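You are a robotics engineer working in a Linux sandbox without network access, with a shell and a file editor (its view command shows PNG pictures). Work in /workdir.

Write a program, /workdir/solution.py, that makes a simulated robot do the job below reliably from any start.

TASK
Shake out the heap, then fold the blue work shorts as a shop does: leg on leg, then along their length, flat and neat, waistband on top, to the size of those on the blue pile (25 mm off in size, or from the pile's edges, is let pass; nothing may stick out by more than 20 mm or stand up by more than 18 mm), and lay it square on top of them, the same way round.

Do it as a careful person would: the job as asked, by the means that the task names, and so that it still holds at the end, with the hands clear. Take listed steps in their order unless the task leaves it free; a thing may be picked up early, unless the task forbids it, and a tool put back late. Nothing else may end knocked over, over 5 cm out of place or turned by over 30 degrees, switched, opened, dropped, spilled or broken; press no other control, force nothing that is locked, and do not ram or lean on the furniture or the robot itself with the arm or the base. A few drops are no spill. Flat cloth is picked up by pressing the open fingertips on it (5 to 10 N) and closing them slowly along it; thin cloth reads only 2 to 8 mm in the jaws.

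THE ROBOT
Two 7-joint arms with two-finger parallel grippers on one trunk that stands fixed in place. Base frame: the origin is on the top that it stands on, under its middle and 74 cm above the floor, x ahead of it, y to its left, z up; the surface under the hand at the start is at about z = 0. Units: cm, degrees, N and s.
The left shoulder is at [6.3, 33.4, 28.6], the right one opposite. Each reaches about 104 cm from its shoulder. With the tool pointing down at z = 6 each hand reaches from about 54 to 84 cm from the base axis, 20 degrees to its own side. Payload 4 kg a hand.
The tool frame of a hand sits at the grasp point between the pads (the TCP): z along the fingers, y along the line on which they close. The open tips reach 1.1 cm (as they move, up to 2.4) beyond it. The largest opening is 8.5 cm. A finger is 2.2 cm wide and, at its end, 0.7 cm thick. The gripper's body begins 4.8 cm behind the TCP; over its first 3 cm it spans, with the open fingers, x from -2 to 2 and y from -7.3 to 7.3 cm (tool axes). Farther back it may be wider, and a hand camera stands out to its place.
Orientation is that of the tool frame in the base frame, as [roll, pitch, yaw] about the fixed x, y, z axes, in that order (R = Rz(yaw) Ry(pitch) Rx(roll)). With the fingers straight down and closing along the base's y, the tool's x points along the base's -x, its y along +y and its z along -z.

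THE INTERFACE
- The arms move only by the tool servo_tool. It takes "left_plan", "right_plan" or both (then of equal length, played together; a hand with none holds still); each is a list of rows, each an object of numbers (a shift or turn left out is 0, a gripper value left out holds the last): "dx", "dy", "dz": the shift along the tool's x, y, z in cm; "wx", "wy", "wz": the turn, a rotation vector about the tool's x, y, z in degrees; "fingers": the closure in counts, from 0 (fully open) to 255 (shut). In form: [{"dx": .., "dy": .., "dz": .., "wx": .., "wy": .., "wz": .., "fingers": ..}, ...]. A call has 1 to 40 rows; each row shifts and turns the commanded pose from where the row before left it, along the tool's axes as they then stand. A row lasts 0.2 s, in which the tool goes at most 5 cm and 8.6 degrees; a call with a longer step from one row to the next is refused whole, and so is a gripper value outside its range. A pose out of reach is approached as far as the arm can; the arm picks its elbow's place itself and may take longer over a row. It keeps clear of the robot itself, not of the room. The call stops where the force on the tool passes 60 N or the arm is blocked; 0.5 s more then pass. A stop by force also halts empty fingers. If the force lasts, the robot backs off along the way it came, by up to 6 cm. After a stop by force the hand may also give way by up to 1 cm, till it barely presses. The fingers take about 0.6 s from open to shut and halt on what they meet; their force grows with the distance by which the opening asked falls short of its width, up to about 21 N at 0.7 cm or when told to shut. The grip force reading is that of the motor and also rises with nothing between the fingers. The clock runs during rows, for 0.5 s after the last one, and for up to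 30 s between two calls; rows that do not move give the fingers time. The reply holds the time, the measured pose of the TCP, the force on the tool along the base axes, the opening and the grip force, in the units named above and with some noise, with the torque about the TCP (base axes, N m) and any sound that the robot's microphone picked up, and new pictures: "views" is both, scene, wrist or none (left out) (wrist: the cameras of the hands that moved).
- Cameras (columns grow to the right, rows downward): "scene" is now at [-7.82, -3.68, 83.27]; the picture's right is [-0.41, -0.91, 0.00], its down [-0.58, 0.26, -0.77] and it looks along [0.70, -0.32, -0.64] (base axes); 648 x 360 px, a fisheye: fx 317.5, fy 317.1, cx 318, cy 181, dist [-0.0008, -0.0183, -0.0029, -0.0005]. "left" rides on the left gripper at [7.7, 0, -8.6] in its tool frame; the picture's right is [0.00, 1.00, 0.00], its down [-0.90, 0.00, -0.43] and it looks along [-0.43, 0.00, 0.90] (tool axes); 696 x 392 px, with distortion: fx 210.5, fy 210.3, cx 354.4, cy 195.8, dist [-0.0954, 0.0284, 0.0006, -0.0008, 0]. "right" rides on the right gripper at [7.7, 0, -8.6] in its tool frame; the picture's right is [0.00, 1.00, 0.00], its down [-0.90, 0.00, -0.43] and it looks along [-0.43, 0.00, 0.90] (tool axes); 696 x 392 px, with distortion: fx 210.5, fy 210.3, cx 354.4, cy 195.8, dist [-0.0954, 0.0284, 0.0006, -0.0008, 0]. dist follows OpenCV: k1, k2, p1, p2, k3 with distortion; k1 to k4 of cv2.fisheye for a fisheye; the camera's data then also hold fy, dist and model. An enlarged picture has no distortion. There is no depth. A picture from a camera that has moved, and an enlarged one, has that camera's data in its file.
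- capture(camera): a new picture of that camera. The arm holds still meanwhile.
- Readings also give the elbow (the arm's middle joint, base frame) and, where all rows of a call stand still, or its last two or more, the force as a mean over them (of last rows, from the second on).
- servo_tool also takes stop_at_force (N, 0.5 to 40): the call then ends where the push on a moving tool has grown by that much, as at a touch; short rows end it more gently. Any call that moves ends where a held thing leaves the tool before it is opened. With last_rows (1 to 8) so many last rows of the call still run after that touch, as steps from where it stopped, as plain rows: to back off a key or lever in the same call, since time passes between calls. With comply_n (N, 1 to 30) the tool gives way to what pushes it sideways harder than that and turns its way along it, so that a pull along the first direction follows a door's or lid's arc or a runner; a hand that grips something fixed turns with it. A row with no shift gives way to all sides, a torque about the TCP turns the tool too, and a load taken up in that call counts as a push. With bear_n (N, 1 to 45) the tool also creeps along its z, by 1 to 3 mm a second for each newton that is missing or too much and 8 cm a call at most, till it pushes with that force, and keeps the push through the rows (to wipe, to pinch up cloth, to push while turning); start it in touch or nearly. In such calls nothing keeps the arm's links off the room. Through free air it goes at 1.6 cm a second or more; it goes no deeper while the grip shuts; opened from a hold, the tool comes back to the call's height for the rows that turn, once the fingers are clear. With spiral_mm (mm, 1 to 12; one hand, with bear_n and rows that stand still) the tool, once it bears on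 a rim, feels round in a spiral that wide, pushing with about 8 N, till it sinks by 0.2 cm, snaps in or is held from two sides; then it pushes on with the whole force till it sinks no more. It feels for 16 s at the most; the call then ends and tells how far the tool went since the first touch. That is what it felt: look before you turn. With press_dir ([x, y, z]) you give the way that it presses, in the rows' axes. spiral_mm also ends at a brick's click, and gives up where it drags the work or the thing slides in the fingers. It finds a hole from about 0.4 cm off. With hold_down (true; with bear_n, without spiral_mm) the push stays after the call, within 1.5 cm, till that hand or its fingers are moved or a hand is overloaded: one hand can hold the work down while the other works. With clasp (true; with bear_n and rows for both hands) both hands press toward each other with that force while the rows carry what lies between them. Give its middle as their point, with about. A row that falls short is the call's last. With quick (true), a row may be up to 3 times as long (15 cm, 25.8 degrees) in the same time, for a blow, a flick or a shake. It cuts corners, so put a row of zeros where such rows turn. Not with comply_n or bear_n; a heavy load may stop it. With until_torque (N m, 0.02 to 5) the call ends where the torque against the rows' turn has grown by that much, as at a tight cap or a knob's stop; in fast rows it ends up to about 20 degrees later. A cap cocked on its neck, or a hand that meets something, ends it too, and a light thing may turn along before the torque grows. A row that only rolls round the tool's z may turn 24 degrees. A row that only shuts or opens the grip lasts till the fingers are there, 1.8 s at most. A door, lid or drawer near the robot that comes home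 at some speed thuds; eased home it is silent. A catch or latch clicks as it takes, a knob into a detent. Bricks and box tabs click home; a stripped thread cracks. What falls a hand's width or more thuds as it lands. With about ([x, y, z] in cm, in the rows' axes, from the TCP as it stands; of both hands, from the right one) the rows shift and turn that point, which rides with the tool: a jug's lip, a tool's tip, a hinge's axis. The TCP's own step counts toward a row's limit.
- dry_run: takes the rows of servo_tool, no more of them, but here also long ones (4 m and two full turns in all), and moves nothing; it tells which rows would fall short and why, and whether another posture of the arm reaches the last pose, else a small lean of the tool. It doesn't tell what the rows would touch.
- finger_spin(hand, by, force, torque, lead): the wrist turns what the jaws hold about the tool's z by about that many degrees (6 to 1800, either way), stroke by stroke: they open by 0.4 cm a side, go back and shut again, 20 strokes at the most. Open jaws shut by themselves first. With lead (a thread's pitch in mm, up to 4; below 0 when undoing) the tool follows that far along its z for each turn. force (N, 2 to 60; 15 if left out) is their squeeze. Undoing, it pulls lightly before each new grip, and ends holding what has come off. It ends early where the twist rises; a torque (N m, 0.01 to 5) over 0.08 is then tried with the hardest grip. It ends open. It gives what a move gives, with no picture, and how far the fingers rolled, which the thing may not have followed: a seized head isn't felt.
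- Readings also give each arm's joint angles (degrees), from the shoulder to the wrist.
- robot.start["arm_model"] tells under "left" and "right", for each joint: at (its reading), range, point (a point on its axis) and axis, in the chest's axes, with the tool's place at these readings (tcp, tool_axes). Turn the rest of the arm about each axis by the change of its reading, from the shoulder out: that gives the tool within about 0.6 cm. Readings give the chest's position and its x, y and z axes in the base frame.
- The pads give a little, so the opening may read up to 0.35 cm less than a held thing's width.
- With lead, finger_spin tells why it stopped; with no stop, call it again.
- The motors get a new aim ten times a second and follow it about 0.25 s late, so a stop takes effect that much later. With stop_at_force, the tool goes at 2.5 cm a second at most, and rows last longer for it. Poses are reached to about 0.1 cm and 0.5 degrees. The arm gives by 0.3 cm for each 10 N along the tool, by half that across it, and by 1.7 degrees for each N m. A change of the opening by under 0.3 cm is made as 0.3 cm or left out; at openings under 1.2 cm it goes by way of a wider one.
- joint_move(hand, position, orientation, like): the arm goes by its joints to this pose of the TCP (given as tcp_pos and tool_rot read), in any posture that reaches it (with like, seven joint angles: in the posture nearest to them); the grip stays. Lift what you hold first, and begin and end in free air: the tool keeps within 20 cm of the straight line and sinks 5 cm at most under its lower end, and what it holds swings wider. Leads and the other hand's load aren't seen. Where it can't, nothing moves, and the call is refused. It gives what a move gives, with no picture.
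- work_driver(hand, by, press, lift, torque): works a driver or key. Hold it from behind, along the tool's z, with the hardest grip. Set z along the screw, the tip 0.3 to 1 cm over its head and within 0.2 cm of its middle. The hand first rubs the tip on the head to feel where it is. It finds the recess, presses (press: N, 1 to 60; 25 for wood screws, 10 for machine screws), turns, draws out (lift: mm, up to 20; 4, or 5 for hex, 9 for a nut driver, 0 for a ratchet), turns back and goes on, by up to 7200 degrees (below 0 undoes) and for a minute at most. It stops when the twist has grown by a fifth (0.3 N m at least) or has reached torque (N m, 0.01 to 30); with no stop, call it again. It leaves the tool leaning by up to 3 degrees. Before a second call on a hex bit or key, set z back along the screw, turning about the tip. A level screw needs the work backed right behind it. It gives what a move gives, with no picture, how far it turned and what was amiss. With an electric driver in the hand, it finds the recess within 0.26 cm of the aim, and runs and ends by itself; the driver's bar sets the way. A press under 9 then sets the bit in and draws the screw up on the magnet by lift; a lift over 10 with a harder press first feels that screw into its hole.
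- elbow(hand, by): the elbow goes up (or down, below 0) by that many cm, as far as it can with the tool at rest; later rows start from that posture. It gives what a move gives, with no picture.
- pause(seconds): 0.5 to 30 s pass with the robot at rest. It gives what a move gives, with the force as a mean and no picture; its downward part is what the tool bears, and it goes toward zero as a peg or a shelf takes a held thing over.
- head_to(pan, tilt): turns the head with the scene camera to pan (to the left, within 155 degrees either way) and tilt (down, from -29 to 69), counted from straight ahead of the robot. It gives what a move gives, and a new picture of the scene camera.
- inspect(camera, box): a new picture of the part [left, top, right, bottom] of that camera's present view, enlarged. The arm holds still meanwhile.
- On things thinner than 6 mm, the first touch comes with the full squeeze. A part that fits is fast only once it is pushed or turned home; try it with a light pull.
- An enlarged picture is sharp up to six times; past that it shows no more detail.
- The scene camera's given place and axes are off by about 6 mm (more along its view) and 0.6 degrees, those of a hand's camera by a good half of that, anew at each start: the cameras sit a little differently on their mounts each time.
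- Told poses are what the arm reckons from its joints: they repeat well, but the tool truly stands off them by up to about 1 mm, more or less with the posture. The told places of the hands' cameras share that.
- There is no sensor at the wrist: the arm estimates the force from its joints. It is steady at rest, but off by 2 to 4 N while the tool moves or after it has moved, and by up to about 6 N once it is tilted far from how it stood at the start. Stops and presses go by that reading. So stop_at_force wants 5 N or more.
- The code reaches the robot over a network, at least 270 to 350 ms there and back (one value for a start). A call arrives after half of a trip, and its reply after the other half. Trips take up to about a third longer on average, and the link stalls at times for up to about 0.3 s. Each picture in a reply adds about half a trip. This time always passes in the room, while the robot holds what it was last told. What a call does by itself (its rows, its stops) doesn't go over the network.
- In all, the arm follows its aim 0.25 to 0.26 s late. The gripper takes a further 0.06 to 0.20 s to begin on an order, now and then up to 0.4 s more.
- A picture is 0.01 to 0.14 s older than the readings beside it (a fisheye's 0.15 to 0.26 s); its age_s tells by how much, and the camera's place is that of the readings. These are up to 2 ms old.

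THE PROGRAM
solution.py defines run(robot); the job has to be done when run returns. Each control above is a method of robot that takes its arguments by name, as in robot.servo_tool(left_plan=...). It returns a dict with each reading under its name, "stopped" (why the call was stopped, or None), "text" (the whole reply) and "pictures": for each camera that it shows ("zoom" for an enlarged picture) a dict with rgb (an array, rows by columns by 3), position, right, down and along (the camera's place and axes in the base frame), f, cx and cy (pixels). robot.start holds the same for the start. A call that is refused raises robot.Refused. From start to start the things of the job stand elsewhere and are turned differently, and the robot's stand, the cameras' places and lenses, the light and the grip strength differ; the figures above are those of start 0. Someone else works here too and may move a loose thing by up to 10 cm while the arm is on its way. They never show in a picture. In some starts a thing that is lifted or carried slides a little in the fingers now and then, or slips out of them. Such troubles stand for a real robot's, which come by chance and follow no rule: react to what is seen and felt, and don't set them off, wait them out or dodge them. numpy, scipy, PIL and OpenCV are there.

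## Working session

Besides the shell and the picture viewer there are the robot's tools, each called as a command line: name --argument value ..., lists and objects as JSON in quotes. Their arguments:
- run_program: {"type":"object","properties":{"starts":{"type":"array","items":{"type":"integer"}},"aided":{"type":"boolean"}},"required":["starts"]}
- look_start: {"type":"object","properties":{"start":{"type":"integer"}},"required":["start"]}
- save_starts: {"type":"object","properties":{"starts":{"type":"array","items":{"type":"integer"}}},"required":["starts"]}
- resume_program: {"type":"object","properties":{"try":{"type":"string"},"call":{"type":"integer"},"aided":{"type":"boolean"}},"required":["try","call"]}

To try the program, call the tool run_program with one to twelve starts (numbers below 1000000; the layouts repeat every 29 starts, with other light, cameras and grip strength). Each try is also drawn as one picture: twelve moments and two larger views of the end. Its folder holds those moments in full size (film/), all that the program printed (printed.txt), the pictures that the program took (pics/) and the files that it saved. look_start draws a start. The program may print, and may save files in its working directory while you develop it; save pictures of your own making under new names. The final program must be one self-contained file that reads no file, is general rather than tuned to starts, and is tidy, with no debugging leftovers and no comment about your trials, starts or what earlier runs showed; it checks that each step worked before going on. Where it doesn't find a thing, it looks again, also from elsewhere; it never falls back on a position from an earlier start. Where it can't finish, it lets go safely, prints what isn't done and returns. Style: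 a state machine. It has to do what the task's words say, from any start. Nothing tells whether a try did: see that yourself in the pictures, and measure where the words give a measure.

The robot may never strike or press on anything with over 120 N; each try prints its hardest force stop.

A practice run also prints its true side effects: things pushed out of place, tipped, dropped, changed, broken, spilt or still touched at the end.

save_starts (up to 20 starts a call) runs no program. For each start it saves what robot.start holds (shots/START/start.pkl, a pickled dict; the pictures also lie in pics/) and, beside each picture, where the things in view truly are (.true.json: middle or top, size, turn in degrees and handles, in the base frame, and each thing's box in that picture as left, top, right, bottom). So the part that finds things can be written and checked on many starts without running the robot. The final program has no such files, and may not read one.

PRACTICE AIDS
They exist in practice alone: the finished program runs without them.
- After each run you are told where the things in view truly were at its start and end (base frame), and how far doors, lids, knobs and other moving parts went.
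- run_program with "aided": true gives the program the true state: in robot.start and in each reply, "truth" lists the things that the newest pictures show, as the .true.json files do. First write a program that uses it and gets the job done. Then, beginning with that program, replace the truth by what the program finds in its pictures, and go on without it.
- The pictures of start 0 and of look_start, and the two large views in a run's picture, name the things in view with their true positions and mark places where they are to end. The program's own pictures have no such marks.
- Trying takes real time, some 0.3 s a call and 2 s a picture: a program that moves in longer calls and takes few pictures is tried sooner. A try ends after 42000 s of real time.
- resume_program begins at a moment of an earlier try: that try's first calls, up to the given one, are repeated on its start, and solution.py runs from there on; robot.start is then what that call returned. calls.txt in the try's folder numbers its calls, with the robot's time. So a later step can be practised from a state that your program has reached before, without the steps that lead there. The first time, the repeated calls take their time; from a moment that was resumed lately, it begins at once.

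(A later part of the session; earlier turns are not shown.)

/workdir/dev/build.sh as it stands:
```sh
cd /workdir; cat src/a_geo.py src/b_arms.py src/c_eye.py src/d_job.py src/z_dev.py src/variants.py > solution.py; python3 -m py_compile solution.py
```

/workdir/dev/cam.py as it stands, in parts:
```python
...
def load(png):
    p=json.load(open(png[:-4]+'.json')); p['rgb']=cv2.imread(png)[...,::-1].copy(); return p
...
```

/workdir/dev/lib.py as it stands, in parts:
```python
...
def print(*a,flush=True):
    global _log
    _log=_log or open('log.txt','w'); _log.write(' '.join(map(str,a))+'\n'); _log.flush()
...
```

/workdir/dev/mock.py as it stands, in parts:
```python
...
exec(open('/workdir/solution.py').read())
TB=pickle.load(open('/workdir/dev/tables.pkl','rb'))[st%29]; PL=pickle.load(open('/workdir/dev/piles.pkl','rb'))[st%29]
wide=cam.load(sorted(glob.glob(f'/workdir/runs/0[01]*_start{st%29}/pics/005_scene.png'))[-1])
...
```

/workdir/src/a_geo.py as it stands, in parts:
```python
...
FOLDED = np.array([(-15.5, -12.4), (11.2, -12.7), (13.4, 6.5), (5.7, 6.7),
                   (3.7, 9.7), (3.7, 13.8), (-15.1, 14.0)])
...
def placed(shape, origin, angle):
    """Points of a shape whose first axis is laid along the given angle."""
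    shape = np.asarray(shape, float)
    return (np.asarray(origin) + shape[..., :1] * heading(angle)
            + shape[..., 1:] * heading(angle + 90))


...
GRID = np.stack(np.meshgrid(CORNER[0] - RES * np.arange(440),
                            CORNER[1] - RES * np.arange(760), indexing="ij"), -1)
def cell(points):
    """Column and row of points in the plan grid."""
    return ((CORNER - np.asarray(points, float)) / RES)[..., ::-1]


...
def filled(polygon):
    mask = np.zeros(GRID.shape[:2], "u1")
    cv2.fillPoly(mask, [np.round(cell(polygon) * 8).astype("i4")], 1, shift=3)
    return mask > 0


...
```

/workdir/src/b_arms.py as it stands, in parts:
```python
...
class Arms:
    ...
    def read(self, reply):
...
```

```bash
cd /workdir; for s in 13 14 15 24 12 20; do echo "=========== $s"; grep -v -E "^(spot|==|VAR|calib|pile|show heap)" runs/013_start$s/log.txt | sed -E 's/cpu [0-9]+//; s/ box .*//; s/F\[[^]]*\]//g' | cut -c1-170; done; cat dev/mont.py; ls runs/013_start2
```

```text
=========== 13
   T [[49.5, -14.6, 0.1], [49.3, -25.8, 0.1], [46.7, -27.0, 2.6], [45.4, -13.5, 0.5]] neck [51.0, -27.7, 4.5] top 9.5 open 0.19
pinch t 36.5  | l [34.1, 49.9, 33.2, -0.0, -0.3, 0.3]  w8.51 | r [49.1, -14.8, 1.5, 23.1, -0.2, 0.5]  w1.18
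hang L 49.0 t 45.3  | l [33.9, 50.0, 33.0, -0.0, 0.2, -0.2]  w8.51 | r [46.9, -11.8, 78.7, 26.9, 51.7, 25.8]  w1.07
show tail t 49.5  | l [33.9, 50.0, 33.0, -0.0, 0.2, -0.2]  w8.51 | r [55.9, -44.8, 21.8, 27.4, 0.4, 0.2]  w1.07
   T [[48.8, -29.5, 0.2], [54.3, -21.5, 0.1], [54.2, -39.0, 0.4], [53.0, -46.3, 20.4]] neck [53.4, -50.5, 13.8] top 27.1 open 0.17
pinch t 64.3  | l [53.5, -20.5, 0.3, -53.6, 1.7, -1.8]  w0.7 | r [55.9, -44.7, 21.9, 27.3, 0.3, 0.0]  w1.07
SHORT left [ 53.5 -20.5  22.  -53.6   7.7  -8.6] [ 53.5 -20.4  21.2 -53.6   7.1  -8. ] [41.3, 55.5, -26.0, 35.1, 22.6, 81.4, -2.4]
hang L 51.1 t 75.7  | l [41.0, -17.8, 79.0, -55.3, 38.5, -56.2]  w0.63 | r [34.0, -49.9, 33.0, -0.2, -0.3, 0.0]  w8.51
show tail t 79.9  | l [49.9, 14.9, 24.1, -55.7, 0.0, -0.2]  w0.63 | r [34.0, -49.9, 33.0, -0.2, -0.3, 0.0]  w8.51
   T [[49.8, -24.8, 0.3], [49.2, 13.8, 22.1], [39.3, -3.6, 0.1], [42.4, -14.2, 0.1]] neck [34.4, -15.8, 0.1] top 27.2 open 0.31
pinch t 87.8  | l [49.9, 14.8, 24.2, -55.7, 0.1, -0.2]  w0.63 | r [40.2, -23.3, 0.5, 74.5, 0.3, 0.3]  w0.85
taut 50.5 t 93.6  | l [49.4, 29.9, 54.0, -15.8, 15.5, -2.4]  w0.67 | r [36.3, -18.9, 53.7, -14.4, 12.1, 6.8]  w0.44
SETBACK the hands hold the wrong places, 50 cm apart
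setback t 93.6  | l [49.4, 29.9, 54.0, -15.8, 15.5, -2.4]  w0.67 | r [36.3, -18.9, 53.7, -14.4, 12.1, 6.8]  w0.44
   T [[49.8, -24.8, 0.3], [49.2, 13.8, 22.1], [39.3, -3.6, 0.1], [42.4, -14.2, 0.1]] neck [34.4, -15.8, 0.1] top 27.2 open 0.31
pinch t 114.4  | l [34.0, 50.1, 33.1, 1.1, 0.7, 0.6]  w8.51 | r [38.2, -2.9, 0.5, 43.5, 0.3, -0.0]  w0.81
hang L 50.4 t 122.7  | l [33.9, 50.0, 32.9, 0.1, -0.4, -0.4]  w8.51 | r [47.3, -11.8, 78.7, 26.9, 51.5, 26.0]  w0.78
show tail t 127.5  | l [33.9, 50.0, 32.9, 0.1, -0.3, -0.4]  w8.51 | r [55.8, -44.7, 23.5, 27.0, -0.0, 0.3]  w0.78
   T [[49.4, -50.0, 10.6], [51.9, -7.2, 0.1], [56.8, -23.2, 0.1], [52.8, -47.0, 5.5]] neck [61.8, -40.6, -0.2] top 27.5 open 0.3
pinch t 136.7  | l [50.0, -8.3, 0.4, -77.0, 0.4, -0.0]  w0.48 | r [55.8, -44.7, 23.4, 27.0, -0.0, 0.3]  w0.78
hang L 55.3 t 149.3  | l [41.3, -18.1, 79.0, -55.1, 38.4, -55.6]  w0.48 | r [34.0, -50.0, 33.1, 0.4, -0.1, -0.1]  w8.51
show tail t 153.5  | l [49.9, 14.8, 28.2, -55.9, 0.2, -0.3]  w0.48 | r [34.0, -50.0, 33.1, 0.4, -0.1, -0.1]  w8.51
   T [[47.9, -17.3, 0.2], [49.4, 15.8, 28.1], [44.8, 1.6, 0.1], [41.1, -22.5, 0.1]] neck [39.9, -15.6, 0.2] top 31.0 open 0.29
pinch t 161.9  | l [50.0, 14.7, 28.2, -55.8, 0.2, -0.3]  w0.48 | r [46.1, -27.8, 0.3, 78.6, 0.4, 0.0]  w1.07
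taut 54.6 t 167.6  | l [49.9, 31.8, 54.1, -15.5, 15.8, -1.4]  w0.48 | r [35.7, -21.0, 53.6, -14.2, 13.3, 6.6]  w0.67
show seam t 181.7  | l [34.2, 50.2, 32.9, -0.5, 0.3, -0.0]  w3.96 | r [34.1, -50.0, 32.9, -0.2, -0.1, -0.2]  w3.96
   T [[55.7, -35.4, 1.5], [74.3, 18.0, -21.2], [48.2, 11.4, 4.7], [45.0, -23.1, 1.2]] neck [45.7, -6.7, 0.2] top 5.5 open 0.54
pinch t 195.9  | l [47.3, -5.2, 0.4, 2.9, 0.0, -0.3]  w0.67 | r [62.5, -33.4, 0.4, 55.6, 0.7, -0.0]  w0.85
SHORT right [ 44.2 -22.2  63.   15.   26.9   7.6] [ 44.9 -22.4  62.7  15.2  26.1   7.7] [0.9, 3.9, -15.9, 42.4, 1.1, 106.7, -0.8]
taut 42.9 t 203.7  | l [34.7, 12.6, 62.5, 14.7, 21.5, -18.7]  w0.44 | r [46.7, -28.5, 62.7, 15.6, 25.9, 8.2]  w0.55
show spread t 212.3  | l [69.8, 22.1, 12.2, 15.2, 0.2, -0.5]  w0.41 | r [80.5, -18.9, 11.9, 15.0, 12.4, 2.4]  w0.55
   T [[77.3, -16.7, 7.5], [37.0, 0.4, 1.3], [62.5, 19.2, 2.5], [68.9, 9.8, 1.8]] neck [68.5, 21.8, 11.7] top 13.8 open 0.51
pinch t 224.6  | l [41.0, -0.0, 0.3, 61.8, -0.0, -0.1]  w0.37 | r [74.9, -17.6, -1.4, 50.9, 0.6, 0.6]  w0.0
SETBACK the right hand has lost the cloth
setback t 224.6  | l [41.0, -0.0, 0.3, 61.8, -0.0, -0.1]  w0.37 | r [74.9, -17.6, -1.4, 50.9, 0.6, 0.6]  w0.0
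=========== 14
   T [[63.2, -12.0, 0.1], [61.7, -23.0, 0.1], [59.0, -24.0, 2.6], [59.2, -10.4, 0.5]] neck [63.2, -25.1, 4.5] top 9.5 open 0.2
pinch t 36.4  | l [34.1, 50.0, 33.0, -0.0, -0.1, 0.0]  w8.48 | r [71.7, -19.7, 2.2, 11.4, 0.5, 0.6]  w1.6
SHORT right [ 47.  -12.   79.   27.1  51.6  26.4] [ 47.3 -11.5  78.4  27.2  51.1  25.6] [-6.1, 2.2, -38.9, 33.0, 5.9, 88.1, -1.8]
hang L 49.0 t 45.3  | l [34.1, 50.0, 32.9, -0.0, 0.3, -0.1]  w8.48 | r [47.3, -11.5, 78.4, 27.2, 51.1, 25.7]  w1.32
show tail t 50.2  | l [34.1, 50.0, 32.9, -0.0, 0.3, -0.1]  w8.48 | r [56.0, -44.5, 22.1, 27.1, 0.1, 0.5]  w1.32
   T [[56.5, -28.7, 0.2], [54.9, -46.4, 2.7], [49.4, -52.0, 18.1], [44.0, -51.7, 9.1]] neck [51.4, -51.7, 26.1] top 27.3 open 0.21
pinch t 65.8  | l [57.7, -27.5, 0.6, -92.6, -0.9, -23.2]  w0.72 | r [56.0, -44.5, 22.0, 27.2, 0.1, 0.5]  w1.32
hang L 59.8 t 76.7  | l [41.0, -18.0, 79.0, -55.4, 38.5, -56.1]  w0.68 | r [34.0, -50.0, 33.1, -0.1, -0.3, 0.3]  w8.52
show tail t 81.2  | l [49.8, 14.8, 32.9, -55.6, 0.3, -0.1]  w0.68 | r [34.0, -50.0, 33.0, -0.1, -0.3, 0.3]  w8.52
   T [[50.0, 15.0, 30.1], [42.9, -14.5, 0.1], [43.6, -27.4, 0.4], [39.5, 6.9, 3.1]] neck [41.8, -10.0, 1.2] top 35.9 open 0.23
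pinch t 94.9  | l [49.8, 14.9, 32.9, -55.6, 0.3, -0.1]  w0.68 | r [45.0, -25.1, 0.0, 68.5, 0.3, -0.1]  w0.6
taut 57.3 t 100.4  | l [48.9, 35.5, 54.2, -10.4, 14.5, -0.7]  w0.8 | r [39.0, -20.9, 53.7, -9.3, 13.4, 6.0]  w0.52
show seam t 114.6  | l [34.1, 50.1, 33.0, 0.0, 0.1, 0.0]  w4.04 | r [34.2, -50.0, 33.2, 0.1, -0.2, -0.6]  w4.0
   T [[80.3, 26.4, 0.6], [63.6, -28.4, 0.4], [74.1, -30.5, 3.4], [55.2, -0.8, 2.1]] neck [65.4, -16.1, 2.3] top 5.1 open 0.41
pinch t 128.7  | l [58.9, -4.0, 0.4, 33.2, 0.6, -0.5]  w0.88 | r [75.7, -27.1, 0.6, 63.4, -0.1, 0.4]  w0.84
SHORT right [ 41.8 -19.8  63.    5.   26.3   9.7] [ 41.6 -19.7  62.3   5.6  25.9   9.6] [-3.5, -0.3, -23.1, 48.0, -0.5, 104.7, -14.3]
taut 28.2 t 133.2  | l [39.3, 8.5, 62.8, 4.5, 22.6, -17.4]  w0.88 | r [41.5, -19.6, 62.3, 5.7, 25.8, 10.1]  w0.48
SETBACK the hands hold the wrong places, 28 cm apart
setback t 133.2  | l [39.3, 8.5, 62.8, 4.5, 22.6, -17.4]  w0.88 | r [41.5, -19.6, 62.3, 5.7, 25.8, 10.1]  w0.48
=========== 15
   T [[55.8, -14.7, 0.1], [60.4, -24.9, 0.1], [58.6, -27.1, 2.6], [51.6, -15.5, 0.5]] neck [62.8, -25.8, 4.5] top 9.5 open 0.19
pinch t 40.6  | l [34.2, 50.0, 32.9, -0.2, -0.0, -0.2]  w8.47 | r [56.5, -12.9, 1.9, 21.6, 0.3, 0.4]  w1.41
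hang L 49.0 t 49.3  | l [33.8, 50.1, 32.9, 0.3, -0.0, 0.3]  w8.47 | r [47.1, -11.6, 78.5, 27.3, 51.2, 26.1]  w1.18
SETBACK the shorts aren't in sight
setback t 54.2  | l [33.8, 50.1, 32.9, 0.3, -0.0, 0.3]  w8.47 | r [55.9, -44.7, 22.0, 27.4, 0.3, 0.3]  w1.18
SETBACK the shorts aren't in sight
setback t 59.2  | l [34.0, 49.9, 33.0, -0.1, 0.2, -0.1]  w8.47 | r [33.9, -49.8, 33.0, -0.4, 0.4, -0.2]  w8.51
=========== 24
   T [[56.7, -15.3, 0.1], [58.6, -26.3, 0.1], [56.3, -27.9, 2.6], [52.4, -14.9, 0.4]] neck [60.6, -27.8, 4.5] top 9.5 open 0.2
pinch t 40.9  | l [33.9, 49.8, 33.1, 0.1, -0.0, 0.1]  w8.47 | r [63.2, -26.7, 1.9, 6.2, 0.3, 0.1]  w0.84
hang L 48.2 t 49.3  | l [34.0, 50.0, 32.9, 0.1, -0.0, 0.1]  w8.47 | r [47.3, -12.1, 78.9, 27.4, 51.2, 26.6]  w0.77
show tail t 53.5  | l [34.0, 50.0, 33.0, 0.1, 0.1, 0.1]  w8.47 | r [55.6, -44.9, 21.2, 27.0, -0.0, 0.2]  w0.77
   T [[41.2, -15.0, 0.1], [50.0, -31.3, 0.2], [52.6, -50.5, 20.6], [47.9, -50.0, 7.5]] neck [54.7, -46.8, 23.3] top 24.3 open 0.29
pinch t 66.8  | l [41.5, -16.1, 0.4, -73.8, 0.1, -0.5]  w0.72 | r [55.6, -44.8, 21.3, 26.9, -0.1, -0.0]  w0.77
hang L 60.0 t 77.5  | l [40.9, -18.1, 79.0, -55.7, 38.4, -56.0]  w0.53 | r [34.0, -50.0, 33.0, 0.1, 0.0, -0.1]  w8.47
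show tail t 82.0  | l [49.8, 14.7, 33.0, -55.7, 0.4, -0.4]  w0.53 | r [34.0, -50.0, 33.0, 0.1, 0.0, -0.1]  w8.47
   T [[49.0, 15.8, 32.7], [45.8, -12.9, 0.1], [39.3, -26.1, 0.2], [44.7, 1.2, 0.4]] neck [35.5, -9.2, 0.7] top 35.2 open 0.28
pinch t 90.6  | l [49.8, 14.8, 33.1, -55.7, -0.0, 0.2]  w0.53 | r [40.8, -23.5, 0.2, 66.1, 0.2, 0.4]  w0.48
taut 56.7 t 96.9  | l [48.8, 34.4, 53.8, -10.4, 14.9, -1.3]  w0.53 | r [39.0, -21.5, 53.7, -9.3, 13.5, 5.9]  w0.48
show seam t 110.6  | l [34.0, 50.0, 32.8, 0.3, 0.0, -0.1]  w4.01 | r [34.1, -50.0, 33.1, -0.4, -0.0, -0.1]  w3.96
   T [[80.6, 19.6, -18.5], [42.5, -6.8, 1.2], [68.6, -30.9, 4.5], [60.1, 0.7, 2.3]] neck [65.3, -17.2, 0.8] top 5.8 open 0.46
pinch t 125.3  | l [45.7, -11.1, 0.3, 39.1, 0.4, -0.6]  w0.36 | r [72.8, -28.7, 0.5, 61.8, -0.1, 0.3]  w0.77
taut 35.1 t 131.5  | l [36.9, 10.6, 62.5, 9.7, 22.4, -17.8]  w0.36 | r [43.1, -24.0, 62.4, 10.5, 26.5, 9.0]  w0.48
SETBACK a corner isn't where it should be
setback t 140.2  | l [72.6, 16.7, 12.3, 10.0, 0.3, -0.2]  w0.36 | r [78.5, -17.7, 12.1, 10.1, 10.0, 2.2]  w0.48
=========== 12
   T [[36.8, -35.2, 0.1], [31.6, -45.0, 0.1], [28.8, -44.9, 2.6], [33.7, -32.3, 0.5]] neck [32.2, -47.5, 4.5] top 9.5 open 0.2
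pinch t 44.4  | l [34.2, 50.0, 33.0, 0.0, -0.1, -0.2]  w8.52 | r [37.2, -47.8, 1.9, -25.7, 0.3, -0.3]  w0.79
hang L 47.5 t 54.5  | l [33.9, 50.1, 33.0, 0.0, -0.2, -0.2]  w8.52 | r [40.9, 17.8, 79.0, 55.8, 38.1, 56.3]  w0.68
show tail t 58.8  | l [33.9, 50.0, 33.0, 0.0, -0.1, -0.2]  w8.52 | r [49.7, -14.8, 20.5, 55.5, -0.1, 0.3]  w0.68
   T [[36.9, 13.2, 0.2], [49.2, 6.6, 0.6], [50.2, -20.9, 15.1], [45.2, -23.5, 5.9]] neck [49.9, -19.4, 23.7] top 24.0 open 0.29
pinch t 67.1  | l [38.1, 13.0, 0.7, -77.8, 0.6, -0.1]  w0.89 | r [49.7, -14.8, 20.5, 55.5, 0.1, 0.2]  w0.68
hang L 51.1 t 79.0  | l [44.0, 10.9, 79.0, -30.3, 49.3, -28.6]  w0.76 | r [34.0, -49.8, 33.1, -0.2, -0.2, -0.3]  w8.47
show tail t 83.1  | l [52.8, 43.8, 24.1, -30.0, 0.1, -0.2]  w0.76 | r [34.0, -49.8, 33.1, -0.2, -0.1, -0.3]  w8.47
   T [[52.3, 44.2, 22.2], [54.5, 10.7, 1.9], [49.2, 7.4, 0.6], [43.6, 30.8, 0.6]] neck [40.3, 22.5, 1.9] top 27.5 open 0.23
pinch t 96.5  | l [52.8, 43.8, 24.1, -30.0, 0.1, -0.2]  w0.76 | r [49.9, 10.5, 0.3, 80.9, 0.5, 0.3]  w0.68
taut 47.1 t 103.3  | l [54.9, 30.5, 54.0, -35.4, 16.6, -1.8]  w0.79 | r [28.2, -8.2, 53.6, -34.2, 9.1, 11.4]  w0.53
SETBACK the hands hold the wrong places, 47 cm apart
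setback t 103.3  | l [54.9, 30.5, 54.0, -35.4, 16.6, -1.8]  w0.79 | r [28.2, -8.2, 53.6, -34.2, 9.1, 11.4]  w0.53
   T [[52.3, 44.2, 22.2], [54.5, 10.7, 1.9], [49.2, 7.4, 0.6], [43.6, 30.8, 0.6]] neck [40.3, 22.5, 1.9] top 27.5 open 0.23
pinch t 128.3  | l [34.0, 50.0, 33.0, 0.3, 0.3, 0.0]  w8.52 | r [45.4, 20.8, 0.3, 53.8, 0.5, 0.3]  w0.43
SHORT right [41.  18.  79.  55.5 38.5 56.1] [41.5 18.3 78.5 55.6 37.4 55.5] [58.4, 12.4, 7.3, 33.5, -5.4, 67.4, 2.1]
hang L 53.3 t 135.5  | l [34.0, 50.0, 33.0, 0.4, -0.3, -0.0]  w8.52 | r [41.4, 18.2, 78.6, 55.6, 37.8, 55.8]  w0.4
show tail t 140.3  | l [34.0, 50.0, 33.0, 0.4, -0.3, -0.0]  w8.52 | r [49.8, -14.7, 26.3, 55.5, -0.0, 0.1]  w0.4
   T [[43.5, -2.7, 5.8], [40.8, 17.6, 0.3], [41.3, -5.5, 1.6], [41.8, -20.6, 9.8]] neck [49.6, -17.1, 3.1] top 28.2 open 0.25
pinch t 154.1  | l [38.8, 15.5, 0.3, -84.7, 0.2, -0.1]  w0.65 | r [49.8, -14.7, 26.3, 55.5, -0.0, 0.1]  w0.4
hang L 65.0 t 165.4  | l [44.0, 11.0, 79.0, -30.4, 49.0, -28.6]  w0.43 | r [34.0, -50.0, 32.9, 0.3, 0.1, 0.0]  w8.52
show tail t 169.9  | l [52.7, 43.6, 38.0, -29.8, 0.4, -0.1]  w0.43 | r [34.0, -50.0, 32.9, 0.3, 0.1, 0.0]  w8.52
   T [[46.0, 18.3, 0.1], [50.8, 44.9, 37.5], [51.3, 45.9, -3.1], [44.4, 12.3, 0.7]] neck [49.3, 29.2, 0.1] top 40.4 open 0.24
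pinch t 184.1  | l [52.7, 43.6, 38.0, -29.8, 0.3, -0.2]  w0.43 | r [42.0, 14.3, 0.2, 66.7, 0.2, 0.6]  w0.76
taut 55.9 t 190.5  | l [57.6, 34.3, 54.0, -35.2, 17.7, -0.7]  w0.43 | r [25.4, -11.4, 53.6, -35.1, 9.7, 10.5]  w0.68
show seam t 205.6  | l [34.2, 50.0, 33.2, -0.1, -0.1, -0.2]  w4.04 | r [34.0, -49.9, 33.1, -0.1, -0.3, 0.0]  w4.0
   T [[39.6, -18.6, 0.1], [76.8, 4.1, -14.7], [44.2, -0.4, 4.0], [51.5, -34.0, 1.2]] neck [48.3, -19.2, 2.1] top 6.4 open 0.44
pinch t 216.3  | l [39.8, -13.6, 0.5, 3.0, 0.1, -0.4]  w0.29 | r [53.2, -33.6, 0.4, 54.3, 0.6, -0.4]  w0.96
taut 28.5 t 222.8  | l [41.4, 11.5, 62.9, -10.2, 23.6, -16.1]  w0.29 | r [36.4, -16.6, 62.9, -9.7, 24.4, 16.0]  w0.89
SETBACK the hands hold the wrong places, 28 cm apart
setback t 222.8  | l [41.4, 11.5, 62.9, -10.2, 23.6, -16.1]  w0.29 | r [36.4, -16.6, 62.9, -9.7, 24.4, 16.0]  w0.89
=========== 20
   T [[32.0, -45.6, 0.1], [26.8, -55.5, 0.1], [24.0, -55.4, 2.6], [28.8, -42.7, 0.5]] neck [27.4, -57.9, 4.5] top 9.5 open 0.19
pinch t 38.1  | l [34.0, 50.0, 32.9, 0.4, 0.0, -0.0]  w8.51 | r [32.4, -53.4, 2.3, -37.5, 0.1, -0.2]  w1.28
hang L 44.2 t 59.8  | l [33.9, 50.0, 33.2, -0.1, 0.0, 0.1]  w8.51 | r [32.2, 5.0, 78.7, 55.7, 32.6, 47.8]  w1.15
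show tail t 64.9  | l [33.9, 50.0, 33.2, -0.1, 0.0, 0.1]  w8.51 | r [40.8, -27.6, 17.3, 55.7, 0.1, 0.3]  w1.15
   T [[29.9, -1.0, 0.2], [34.4, -8.3, 0.2], [37.9, -31.7, 12.3], [42.7, -34.8, 5.6]] neck [41.9, -28.9, 15.0] top 21.9 open 0.23
pinch t 78.8  | l [29.6, 0.3, 0.3, -60.1, 0.2, -0.2]  w0.67 | r [40.8, -27.6, 17.3, 55.7, 0.1, 0.4]  w1.15
hang L 58.0 t 90.5  | l [40.1, 2.3, 78.9, -42.0, 42.9, -39.0]  w0.64 | r [34.1, -50.0, 32.9, -0.0, 0.0, 0.2]  w8.51
show tail t 95.0  | l [48.8, 34.6, 31.0, -42.4, 0.1, -0.2]  w0.64 | r [34.1, -50.0, 32.9, 0.0, 0.0, 0.2]  w8.51
   T [[50.6, 33.7, 29.5], [42.7, 5.4, 0.2], [43.1, -4.9, 0.2], [33.6, 16.9, 0.1]] neck [36.3, 2.7, 2.6] top 34.5 open 0.26
pinch t 108.2  | l [48.8, 34.7, 31.0, -42.4, 0.1, -0.2]  w0.64 | r [44.8, -4.7, 0.5, 84.2, 0.3, -0.0]  w0.64
taut 55.3 t 115.0  | l [61.8, 29.3, 54.0, -45.6, 21.6, -2.8]  w0.72 | r [22.6, -9.8, 53.9, -44.3, 8.4, 12.5]  w0.51
SETBACK a corner isn't where it should be
setback t 131.5  | l [34.4, 50.1, 33.1, -0.2, -0.0, -0.0]  w3.97 | r [33.8, -50.3, 32.5, 0.1, -0.2, -0.0]  w4.0
import sys,cv2,numpy as np
def mont(ims,cols,h=None):
    H=h or max(i.shape[0] for i in ims)
    ims=[cv2.resize(i,(int(i.shape[1]*H/i.shape[0]),H),interpolation=cv2.INTER_AREA if i.shape[0]>H else cv2.INTER_CUBIC) for i in ims]
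    rows=[np.hstack(ims[i:i+cols]) for i in range(0,len(ims),cols)]
    W=max(r.shape[1] for r in rows)
    return np.vstack([np.pad(r,((0,2),(0,W-r.shape[1]),(0,0))) for r in rows])
if __name__=='__main__':
    cols=int(sys.argv[1]); h=int(sys.argv[2]); ims=[]
    for f in sys.argv[3:]:
        i=cv2.imread(f); cv2.putText(i,f.split('/')[-1][:-4],(3,14),0,0.5,(0,255,255),1); ims.append(i)
    cv2.imwrite('/workdir/dev/m.png',mont(ims,cols,h))
calls.txt
film
film.png
log.txt
pics
printed.txt
solution.py
v01_heap.jpg
v02_tail.jpg
v03_tail.jpg
v04_seam.jpg
v05_heap.jpg
v06_tail.jpg
v07_tail.jpg
```

```bash
cd /workdir; cat > dev/mont.py <<'E'
import sys,cv2,numpy as np,re
def mont(ims,cols,h=None):
    H=h or max(i.shape[0] for i in ims)
    ims=[cv2.resize(i,(int(i.shape[1]*H/i.shape[0]),H),interpolation=cv2.INTER_AREA if i.shape[0]>H else cv2.INTER_CUBIC) for i in ims]
    rows=[np.hstack(ims[i:i+cols]) for i in range(0,len(ims),cols)]
    W=max(r.shape[1] for r in rows)
    return np.vstack([np.pad(r,((0,2),(0,W-r.shape[1]),(0,0))) for r in rows])
if __name__=='__main__':
    cols=int(sys.argv[1]); h=int(sys.argv[2]); ims=[]
    for f in sys.argv[3:]:
        i=cv2.imread(f); i=cv2.resize(i,(int(i.shape[1]*h/i.shape[0]),h),interpolation=cv2.INTER_AREA if i.shape[0]>h else cv2.INTER_CUBIC)
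        m=re.search(r'start(\d+)',f)
        cv2.putText(i,(m.group(1)+' ' if m else '')+f.split('/')[-1][:-4],(3,14),0,0.5,(0,255,255),1); ims.append(i)
    cv2.imwrite('/workdir/dev/m.png',mont(ims,cols,h))
E
python3 dev/mont.py 4 440 runs/013_start*/v*_seam.jpg runs/013_start13/v*spread.jpg
```

```text
(no output)
```

View /workdir/dev/m.png

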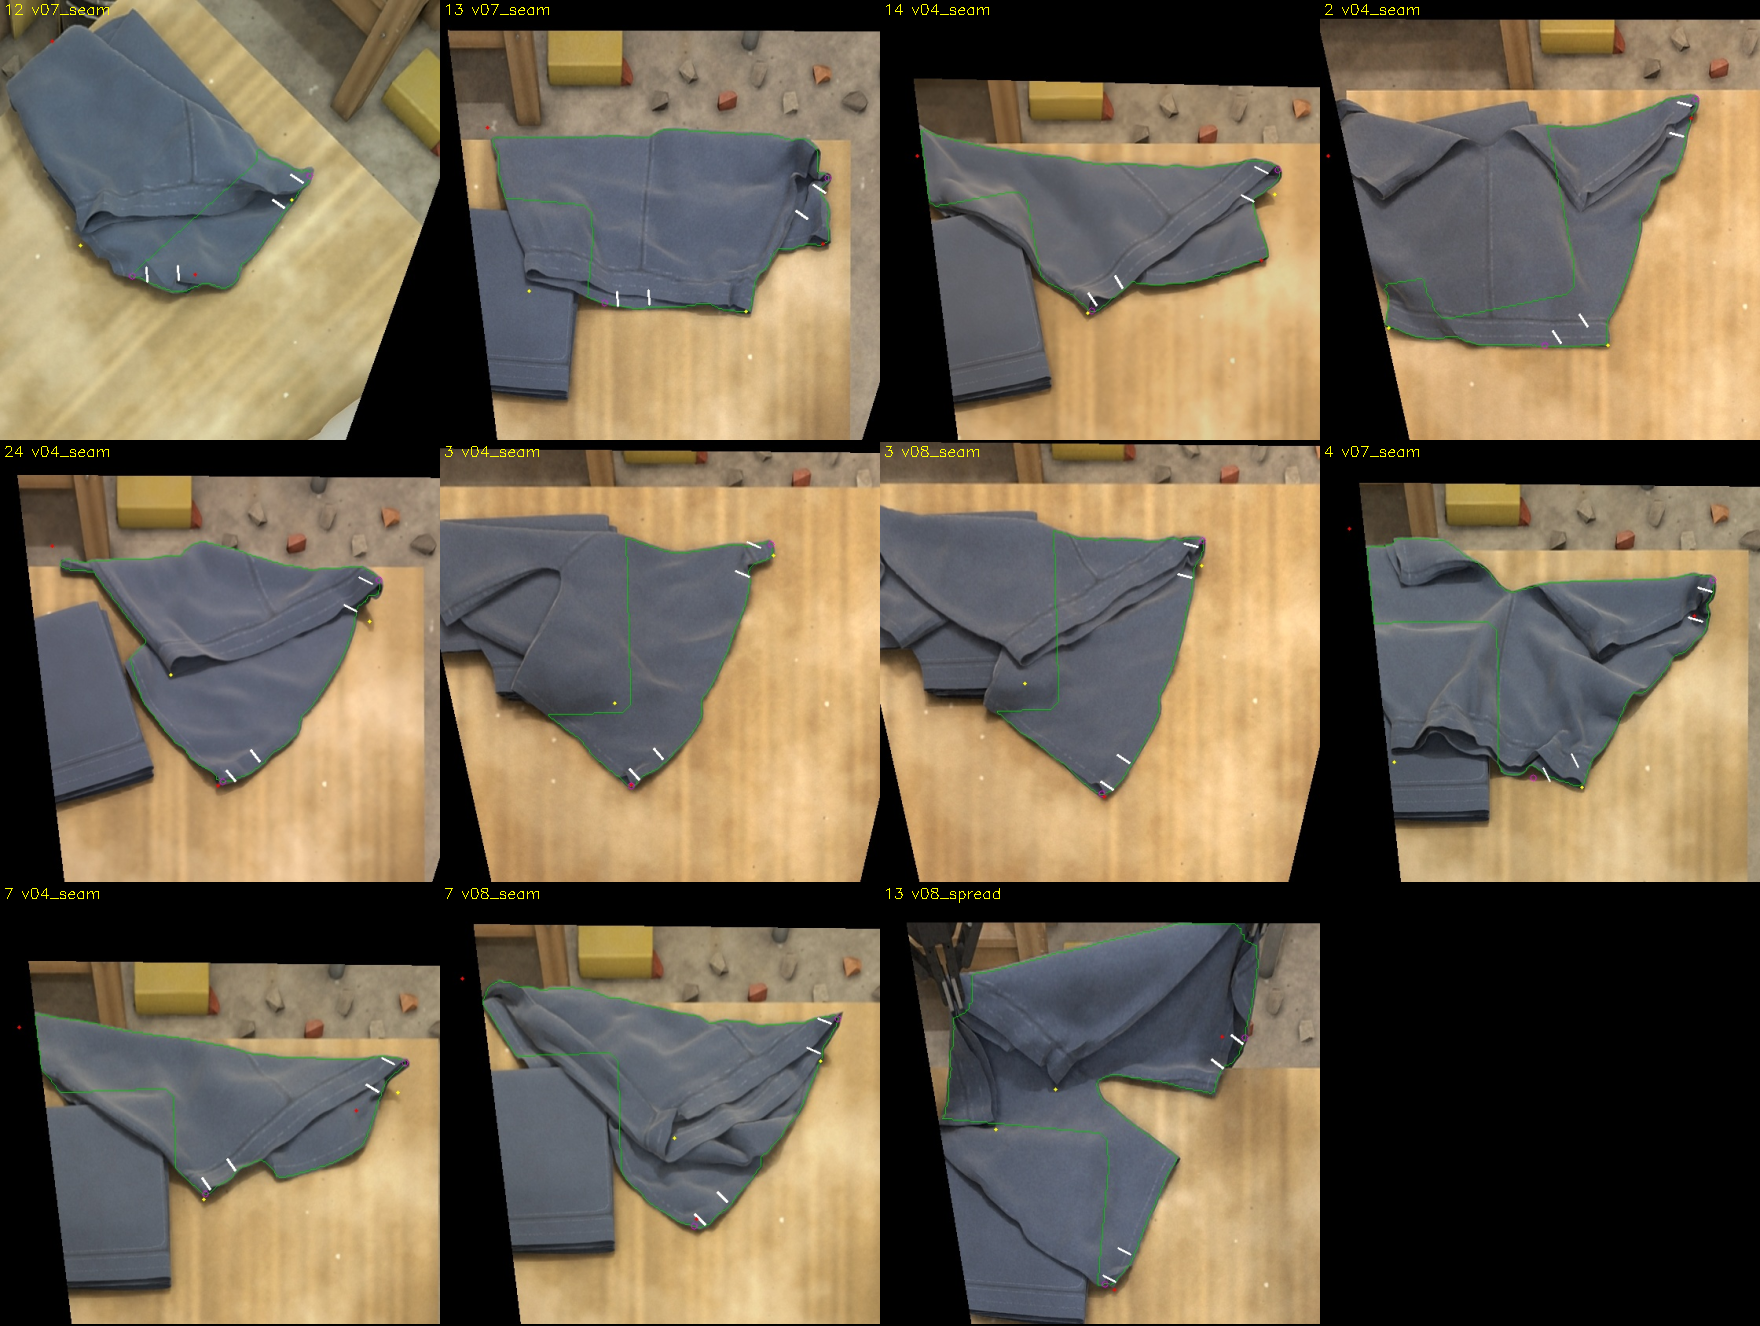

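```bash
cd /workdir; for s in 2 3 4 7 24; do echo $s; ls runs/013_start$s/pics | grep png | tr '\n' ' '; echo; done; sed -n 1,200p runs/013_start3/calls.txt | cut -c1-110 | head -60
```

```text
2
000_left.png 000_right.png 000_scene.png 005_scene.png 007_zoom.png 008_zoom.png 011_zoom.png 012_zoom.png 014_scene.png 015_scene.png 022_scene.png 024_zoom.png 034_scene.png 036_zoom.png 050_zoom.png 062_zoom.png 066_scene.png 073_scene.png 075_zoom.png 084_scene.png 086_zoom.png 
3
000_left.png 000_right.png 000_scene.png 005_scene.png 007_zoom.png 008_zoom.png 011_zoom.png 012_zoom.png 014_scene.png 015_scene.png 022_scene.png 024_zoom.png 034_scene.png 036_zoom.png 050_zoom.png 061_zoom.png 065_scene.png 071_scene.png 073_zoom.png 083_scene.png 085_zoom.png 097_zoom.png 107_zoom.png 
4
000_left.png 000_right.png 000_scene.png 005_scene.png 007_zoom.png 008_zoom.png 011_zoom.png 012_zoom.png 014_scene.png 015_scene.png 022_scene.png 024_zoom.png 034_scene.png 036_zoom.png 046_scene.png 053_scene.png 055_zoom.png 064_scene.png 066_zoom.png 079_zoom.png 089_zoom.png 
7
000_left.png 000_right.png 000_scene.png 005_scene.png 007_zoom.png 008_zoom.png 011_zoom.png 012_zoom.png 014_scene.png 015_scene.png 022_scene.png 024_zoom.png 034_scene.png 036_zoom.png 050_zoom.png 060_scene.png 067_scene.png 069_zoom.png 078_scene.png 080_zoom.png 093_zoom.png 103_zoom.png 
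24
000_left.png 000_right.png 000_scene.png 005_scene.png 007_zoom.png 008_zoom.png 011_zoom.png 012_zoom.png 014_scene.png 015_scene.png 022_scene.png 024_zoom.png 034_scene.png 036_zoom.png 050_zoom.png 062_zoom.png 
1 6.4 s joint_move
2 12.8 s joint_move
3 14.5 s head_to
4 18.4 s servo_tool
5 18.7 s inspect
6 19.3 s inspect
7 21.4 s servo_tool
8 21.8 s inspect
9 22.2 s inspect
10 25.3 s servo_tool
11 26.3 s capture
12 27.0 s capture
13 30.6 s servo_tool
14 35.4 s servo_tool
15 38.6 s servo_tool
16 42.9 s servo_tool
17 43.2 s capture
18 47.8 s servo_tool
19 48.1 s inspect
20 53.0 s servo_tool
21 57.2 s servo_tool
22 58.6 s servo_tool
23 61.1 s servo_tool
24 64.1 s servo_tool
25 67.9 s servo_tool
26 68.2 s capture
27 71.8 s servo_tool
28 72.2 s inspect
29 75.6 s servo_tool
30 80.4 s servo_tool
31 84.4 s servo_tool
32 87.7 s servo_tool
33 88.8 s servo_tool
34 91.8 s servo_tool
35 95.4 s servo_tool
36 97.0 s servo_tool
37 100.4 s servo_tool
38 100.7 s inspect
39 106.2 s servo_tool
40 110.5 s servo_tool
41 114.3 s servo_tool
42 117.0 s servo_tool
43 118.0 s servo_tool
44 121.5 s servo_tool
45 125.4 s servo_tool
46 125.7 s inspect
47 128.5 s servo_tool
48 132.1 s servo_tool
49 132.4 s capture
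50 137.6 s servo_tool
51 147.5 s servo_tool
52 150.9 s servo_tool
53 155.0 s servo_tool
54 155.3 s capture
55 159.9 s servo_tool
56 160.2 s inspect
57 165.3 s servo_tool
58 174.9 s servo_tool
59 176.4 s servo_tool
60 178.9 s servo_tool
```

View /workdir/runs/013_start3/film.png

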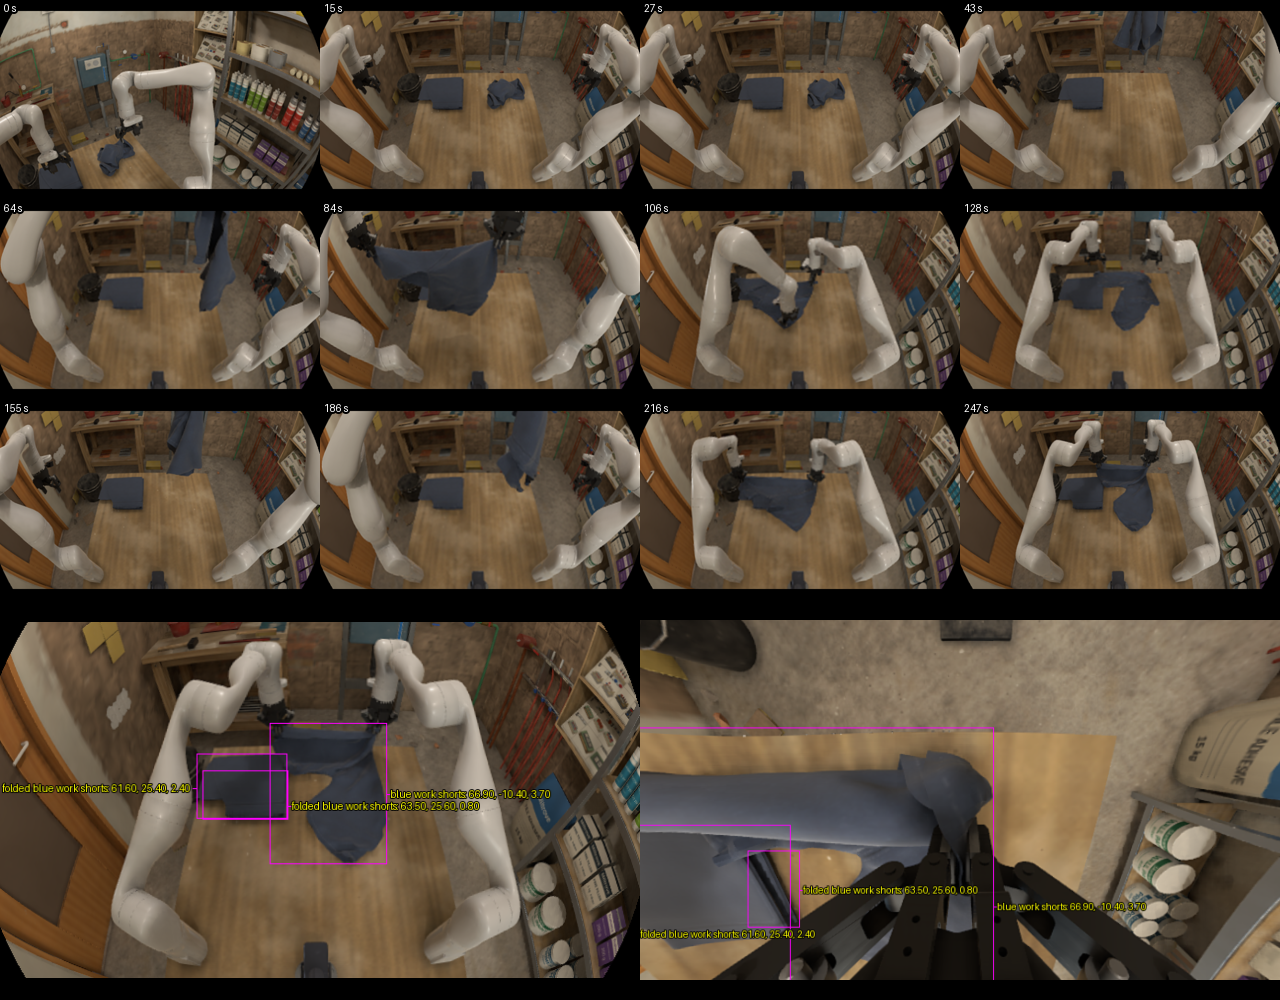

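```bash
cd /workdir; python3 dev/mont.py 3 420 runs/013_start3/pics/061_zoom.png runs/013_start3/pics/107_zoom.png runs/013_start7/pics/103_zoom.png runs/013_start24/pics/062_zoom.png runs/013_start2/pics/062_zoom.png runs/013_start4/pics/089_zoom.png; python3 -c "
import cv2; print(cv2.imread('/workdir/runs/013_start3/pics/061_zoom.png').shape)"
```

```text
(648, 648, 3)
```

View /workdir/dev/m.png

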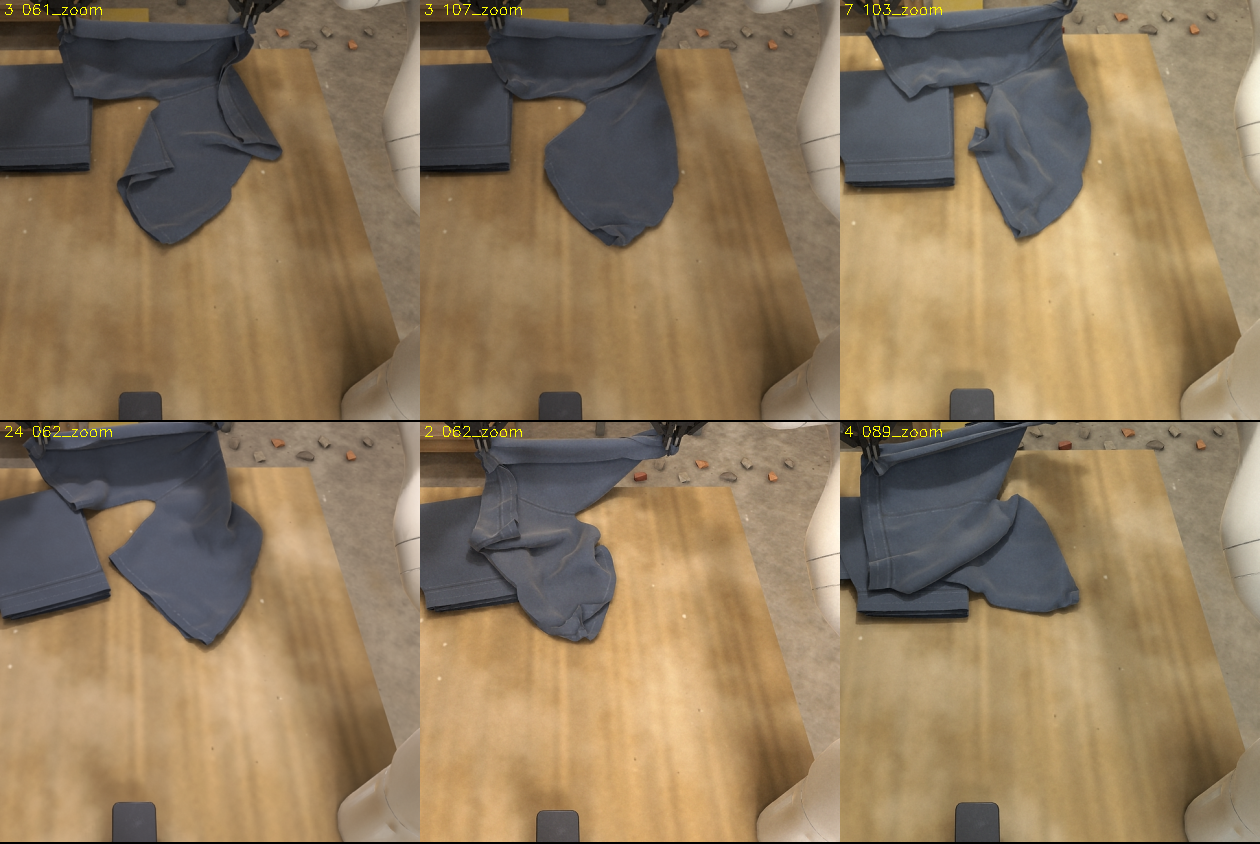

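```bash
cd /workdir; ls runs/009_start1 runs/008_start1 runs/011_start14 runs/007_start1 runs/006_start1 runs/005_start1| head -120; sed -n 1,80p dev/e3.py | cut -c1-220
```

```text
runs/005_start1:
calls.txt
film
film.png
pics
printed.txt
solution.py

runs/006_start1:
calls.txt
film
film.png
pics
printed.txt
solution.py

runs/007_start1:
calls.txt
film
film.png
pics
printed.txt
solution.py

runs/008_start1:
calls.txt
film
film.png
pics
printed.txt
solution.py

runs/009_start1:
a0.png
a1.png
a2.png
a3.png
calls.txt
film
film.png
log.txt
pics
printed.txt
solution.py

runs/011_start14:
b1.png
b2.png
calls.txt
film
film.png
log.txt
pics
printed.txt
solution.py
def run(robot):
    b=Bot(robot); b.home(); b.joints(); b.say('home')
    p=b.head(0,55); b.say('head')
    b.zoom('scene',[(20,65,0),(20,-65,0),(95,10,0)])
```

```bash
cd /workdir; cat > dev/t7.py <<'E'
import pickle,numpy as np,cv2
exec(open('src/a_geo.py').read())
T=pickle.load(open('dev/tables.pkl','rb')); P=pickle.load(open('dev/piles.pkl','rb'))
ims=[]
for s in [1,13,3,0,9,12,20,22,19,25]:
    im=np.full(GRID.shape[:2]+(3,),255,'u1')
    im[filled(np.array(T[s]))]=(150,200,230); im[filled(placed(FOLDED,P[s][:2],P[s][2]))]=(160,90,60)
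    for q in((6,33),(6,-33),(0,0)): cv2.circle(im,tuple(int(v) for v in cell(q)),16,(0,0,0),2)
    for q in((6,33),(6,-33)):
        for r in (30,70): cv2.circle(im,tuple(int(v) for v in cell(q)),r*4,(0,150,0),1)
    cv2.putText(im,str(s),(10,40),0,1.3,(0,0,0),2); ims.append(cv2.resize(im,None,fx=.6,fy=.6,interpolation=cv2.INTER_AREA))
    print(s,np.round(T[s]).tolist(),np.round(P[s],1))
cv2.imwrite('dev/m.png',np.vstack([np.hstack((ims+[ims[0]*0]*2)[i:i+4]) for i in (0,4,8)]))
E
python3 dev/t7.py
```

```text
1 [[-20.0, -39.0], [73.0, -39.0], [73.0, 40.0], [-20.0, 40.0]] [ 50.1  20.1 105. ]
13 [[-20.0, -40.0], [73.0, -40.0], [73.0, 40.0], [-20.0, 40.0]] [46.  19.9 86. ]
3 [[-19.0, -41.0], [84.0, -40.0], [82.0, 41.0], [-21.0, 40.0]] [61.6 25.4 93. ]
0 [[49.0, -76.0], [102.0, -22.0], [27.0, 51.0], [-25.0, -3.0]] [ 67.9 -14.3  57. ]
9 [[48.0, -76.0], [101.0, -23.0], [28.0, 50.0], [-25.0, -3.0]] [ 72.6 -23.1  44. ]
12 [[-80.0, -54.0], [-13.0, -119.0], [91.0, -11.0], [24.0, 53.0]] [61.8 -6.7 43. ]
20 [[-29.0, -1.0], [42.0, -69.0], [87.0, -22.0], [17.0, 46.0]] [ 58.6 -15.7  47. ]
22 [[47.0, -73.0], [99.0, -20.0], [27.0, 49.0], [-25.0, -4.0]] [ 69.7 -15.8  60. ]
19 [[14.0, -42.0], [95.0, 38.0], [51.0, 82.0], [-30.0, 1.0]] [ 28.7  59.5 135. ]
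25 [[18.0, -46.0], [91.0, 27.0], [44.0, 74.0], [-29.0, 1.0]] [ 28.9  52.7 150. ]
```

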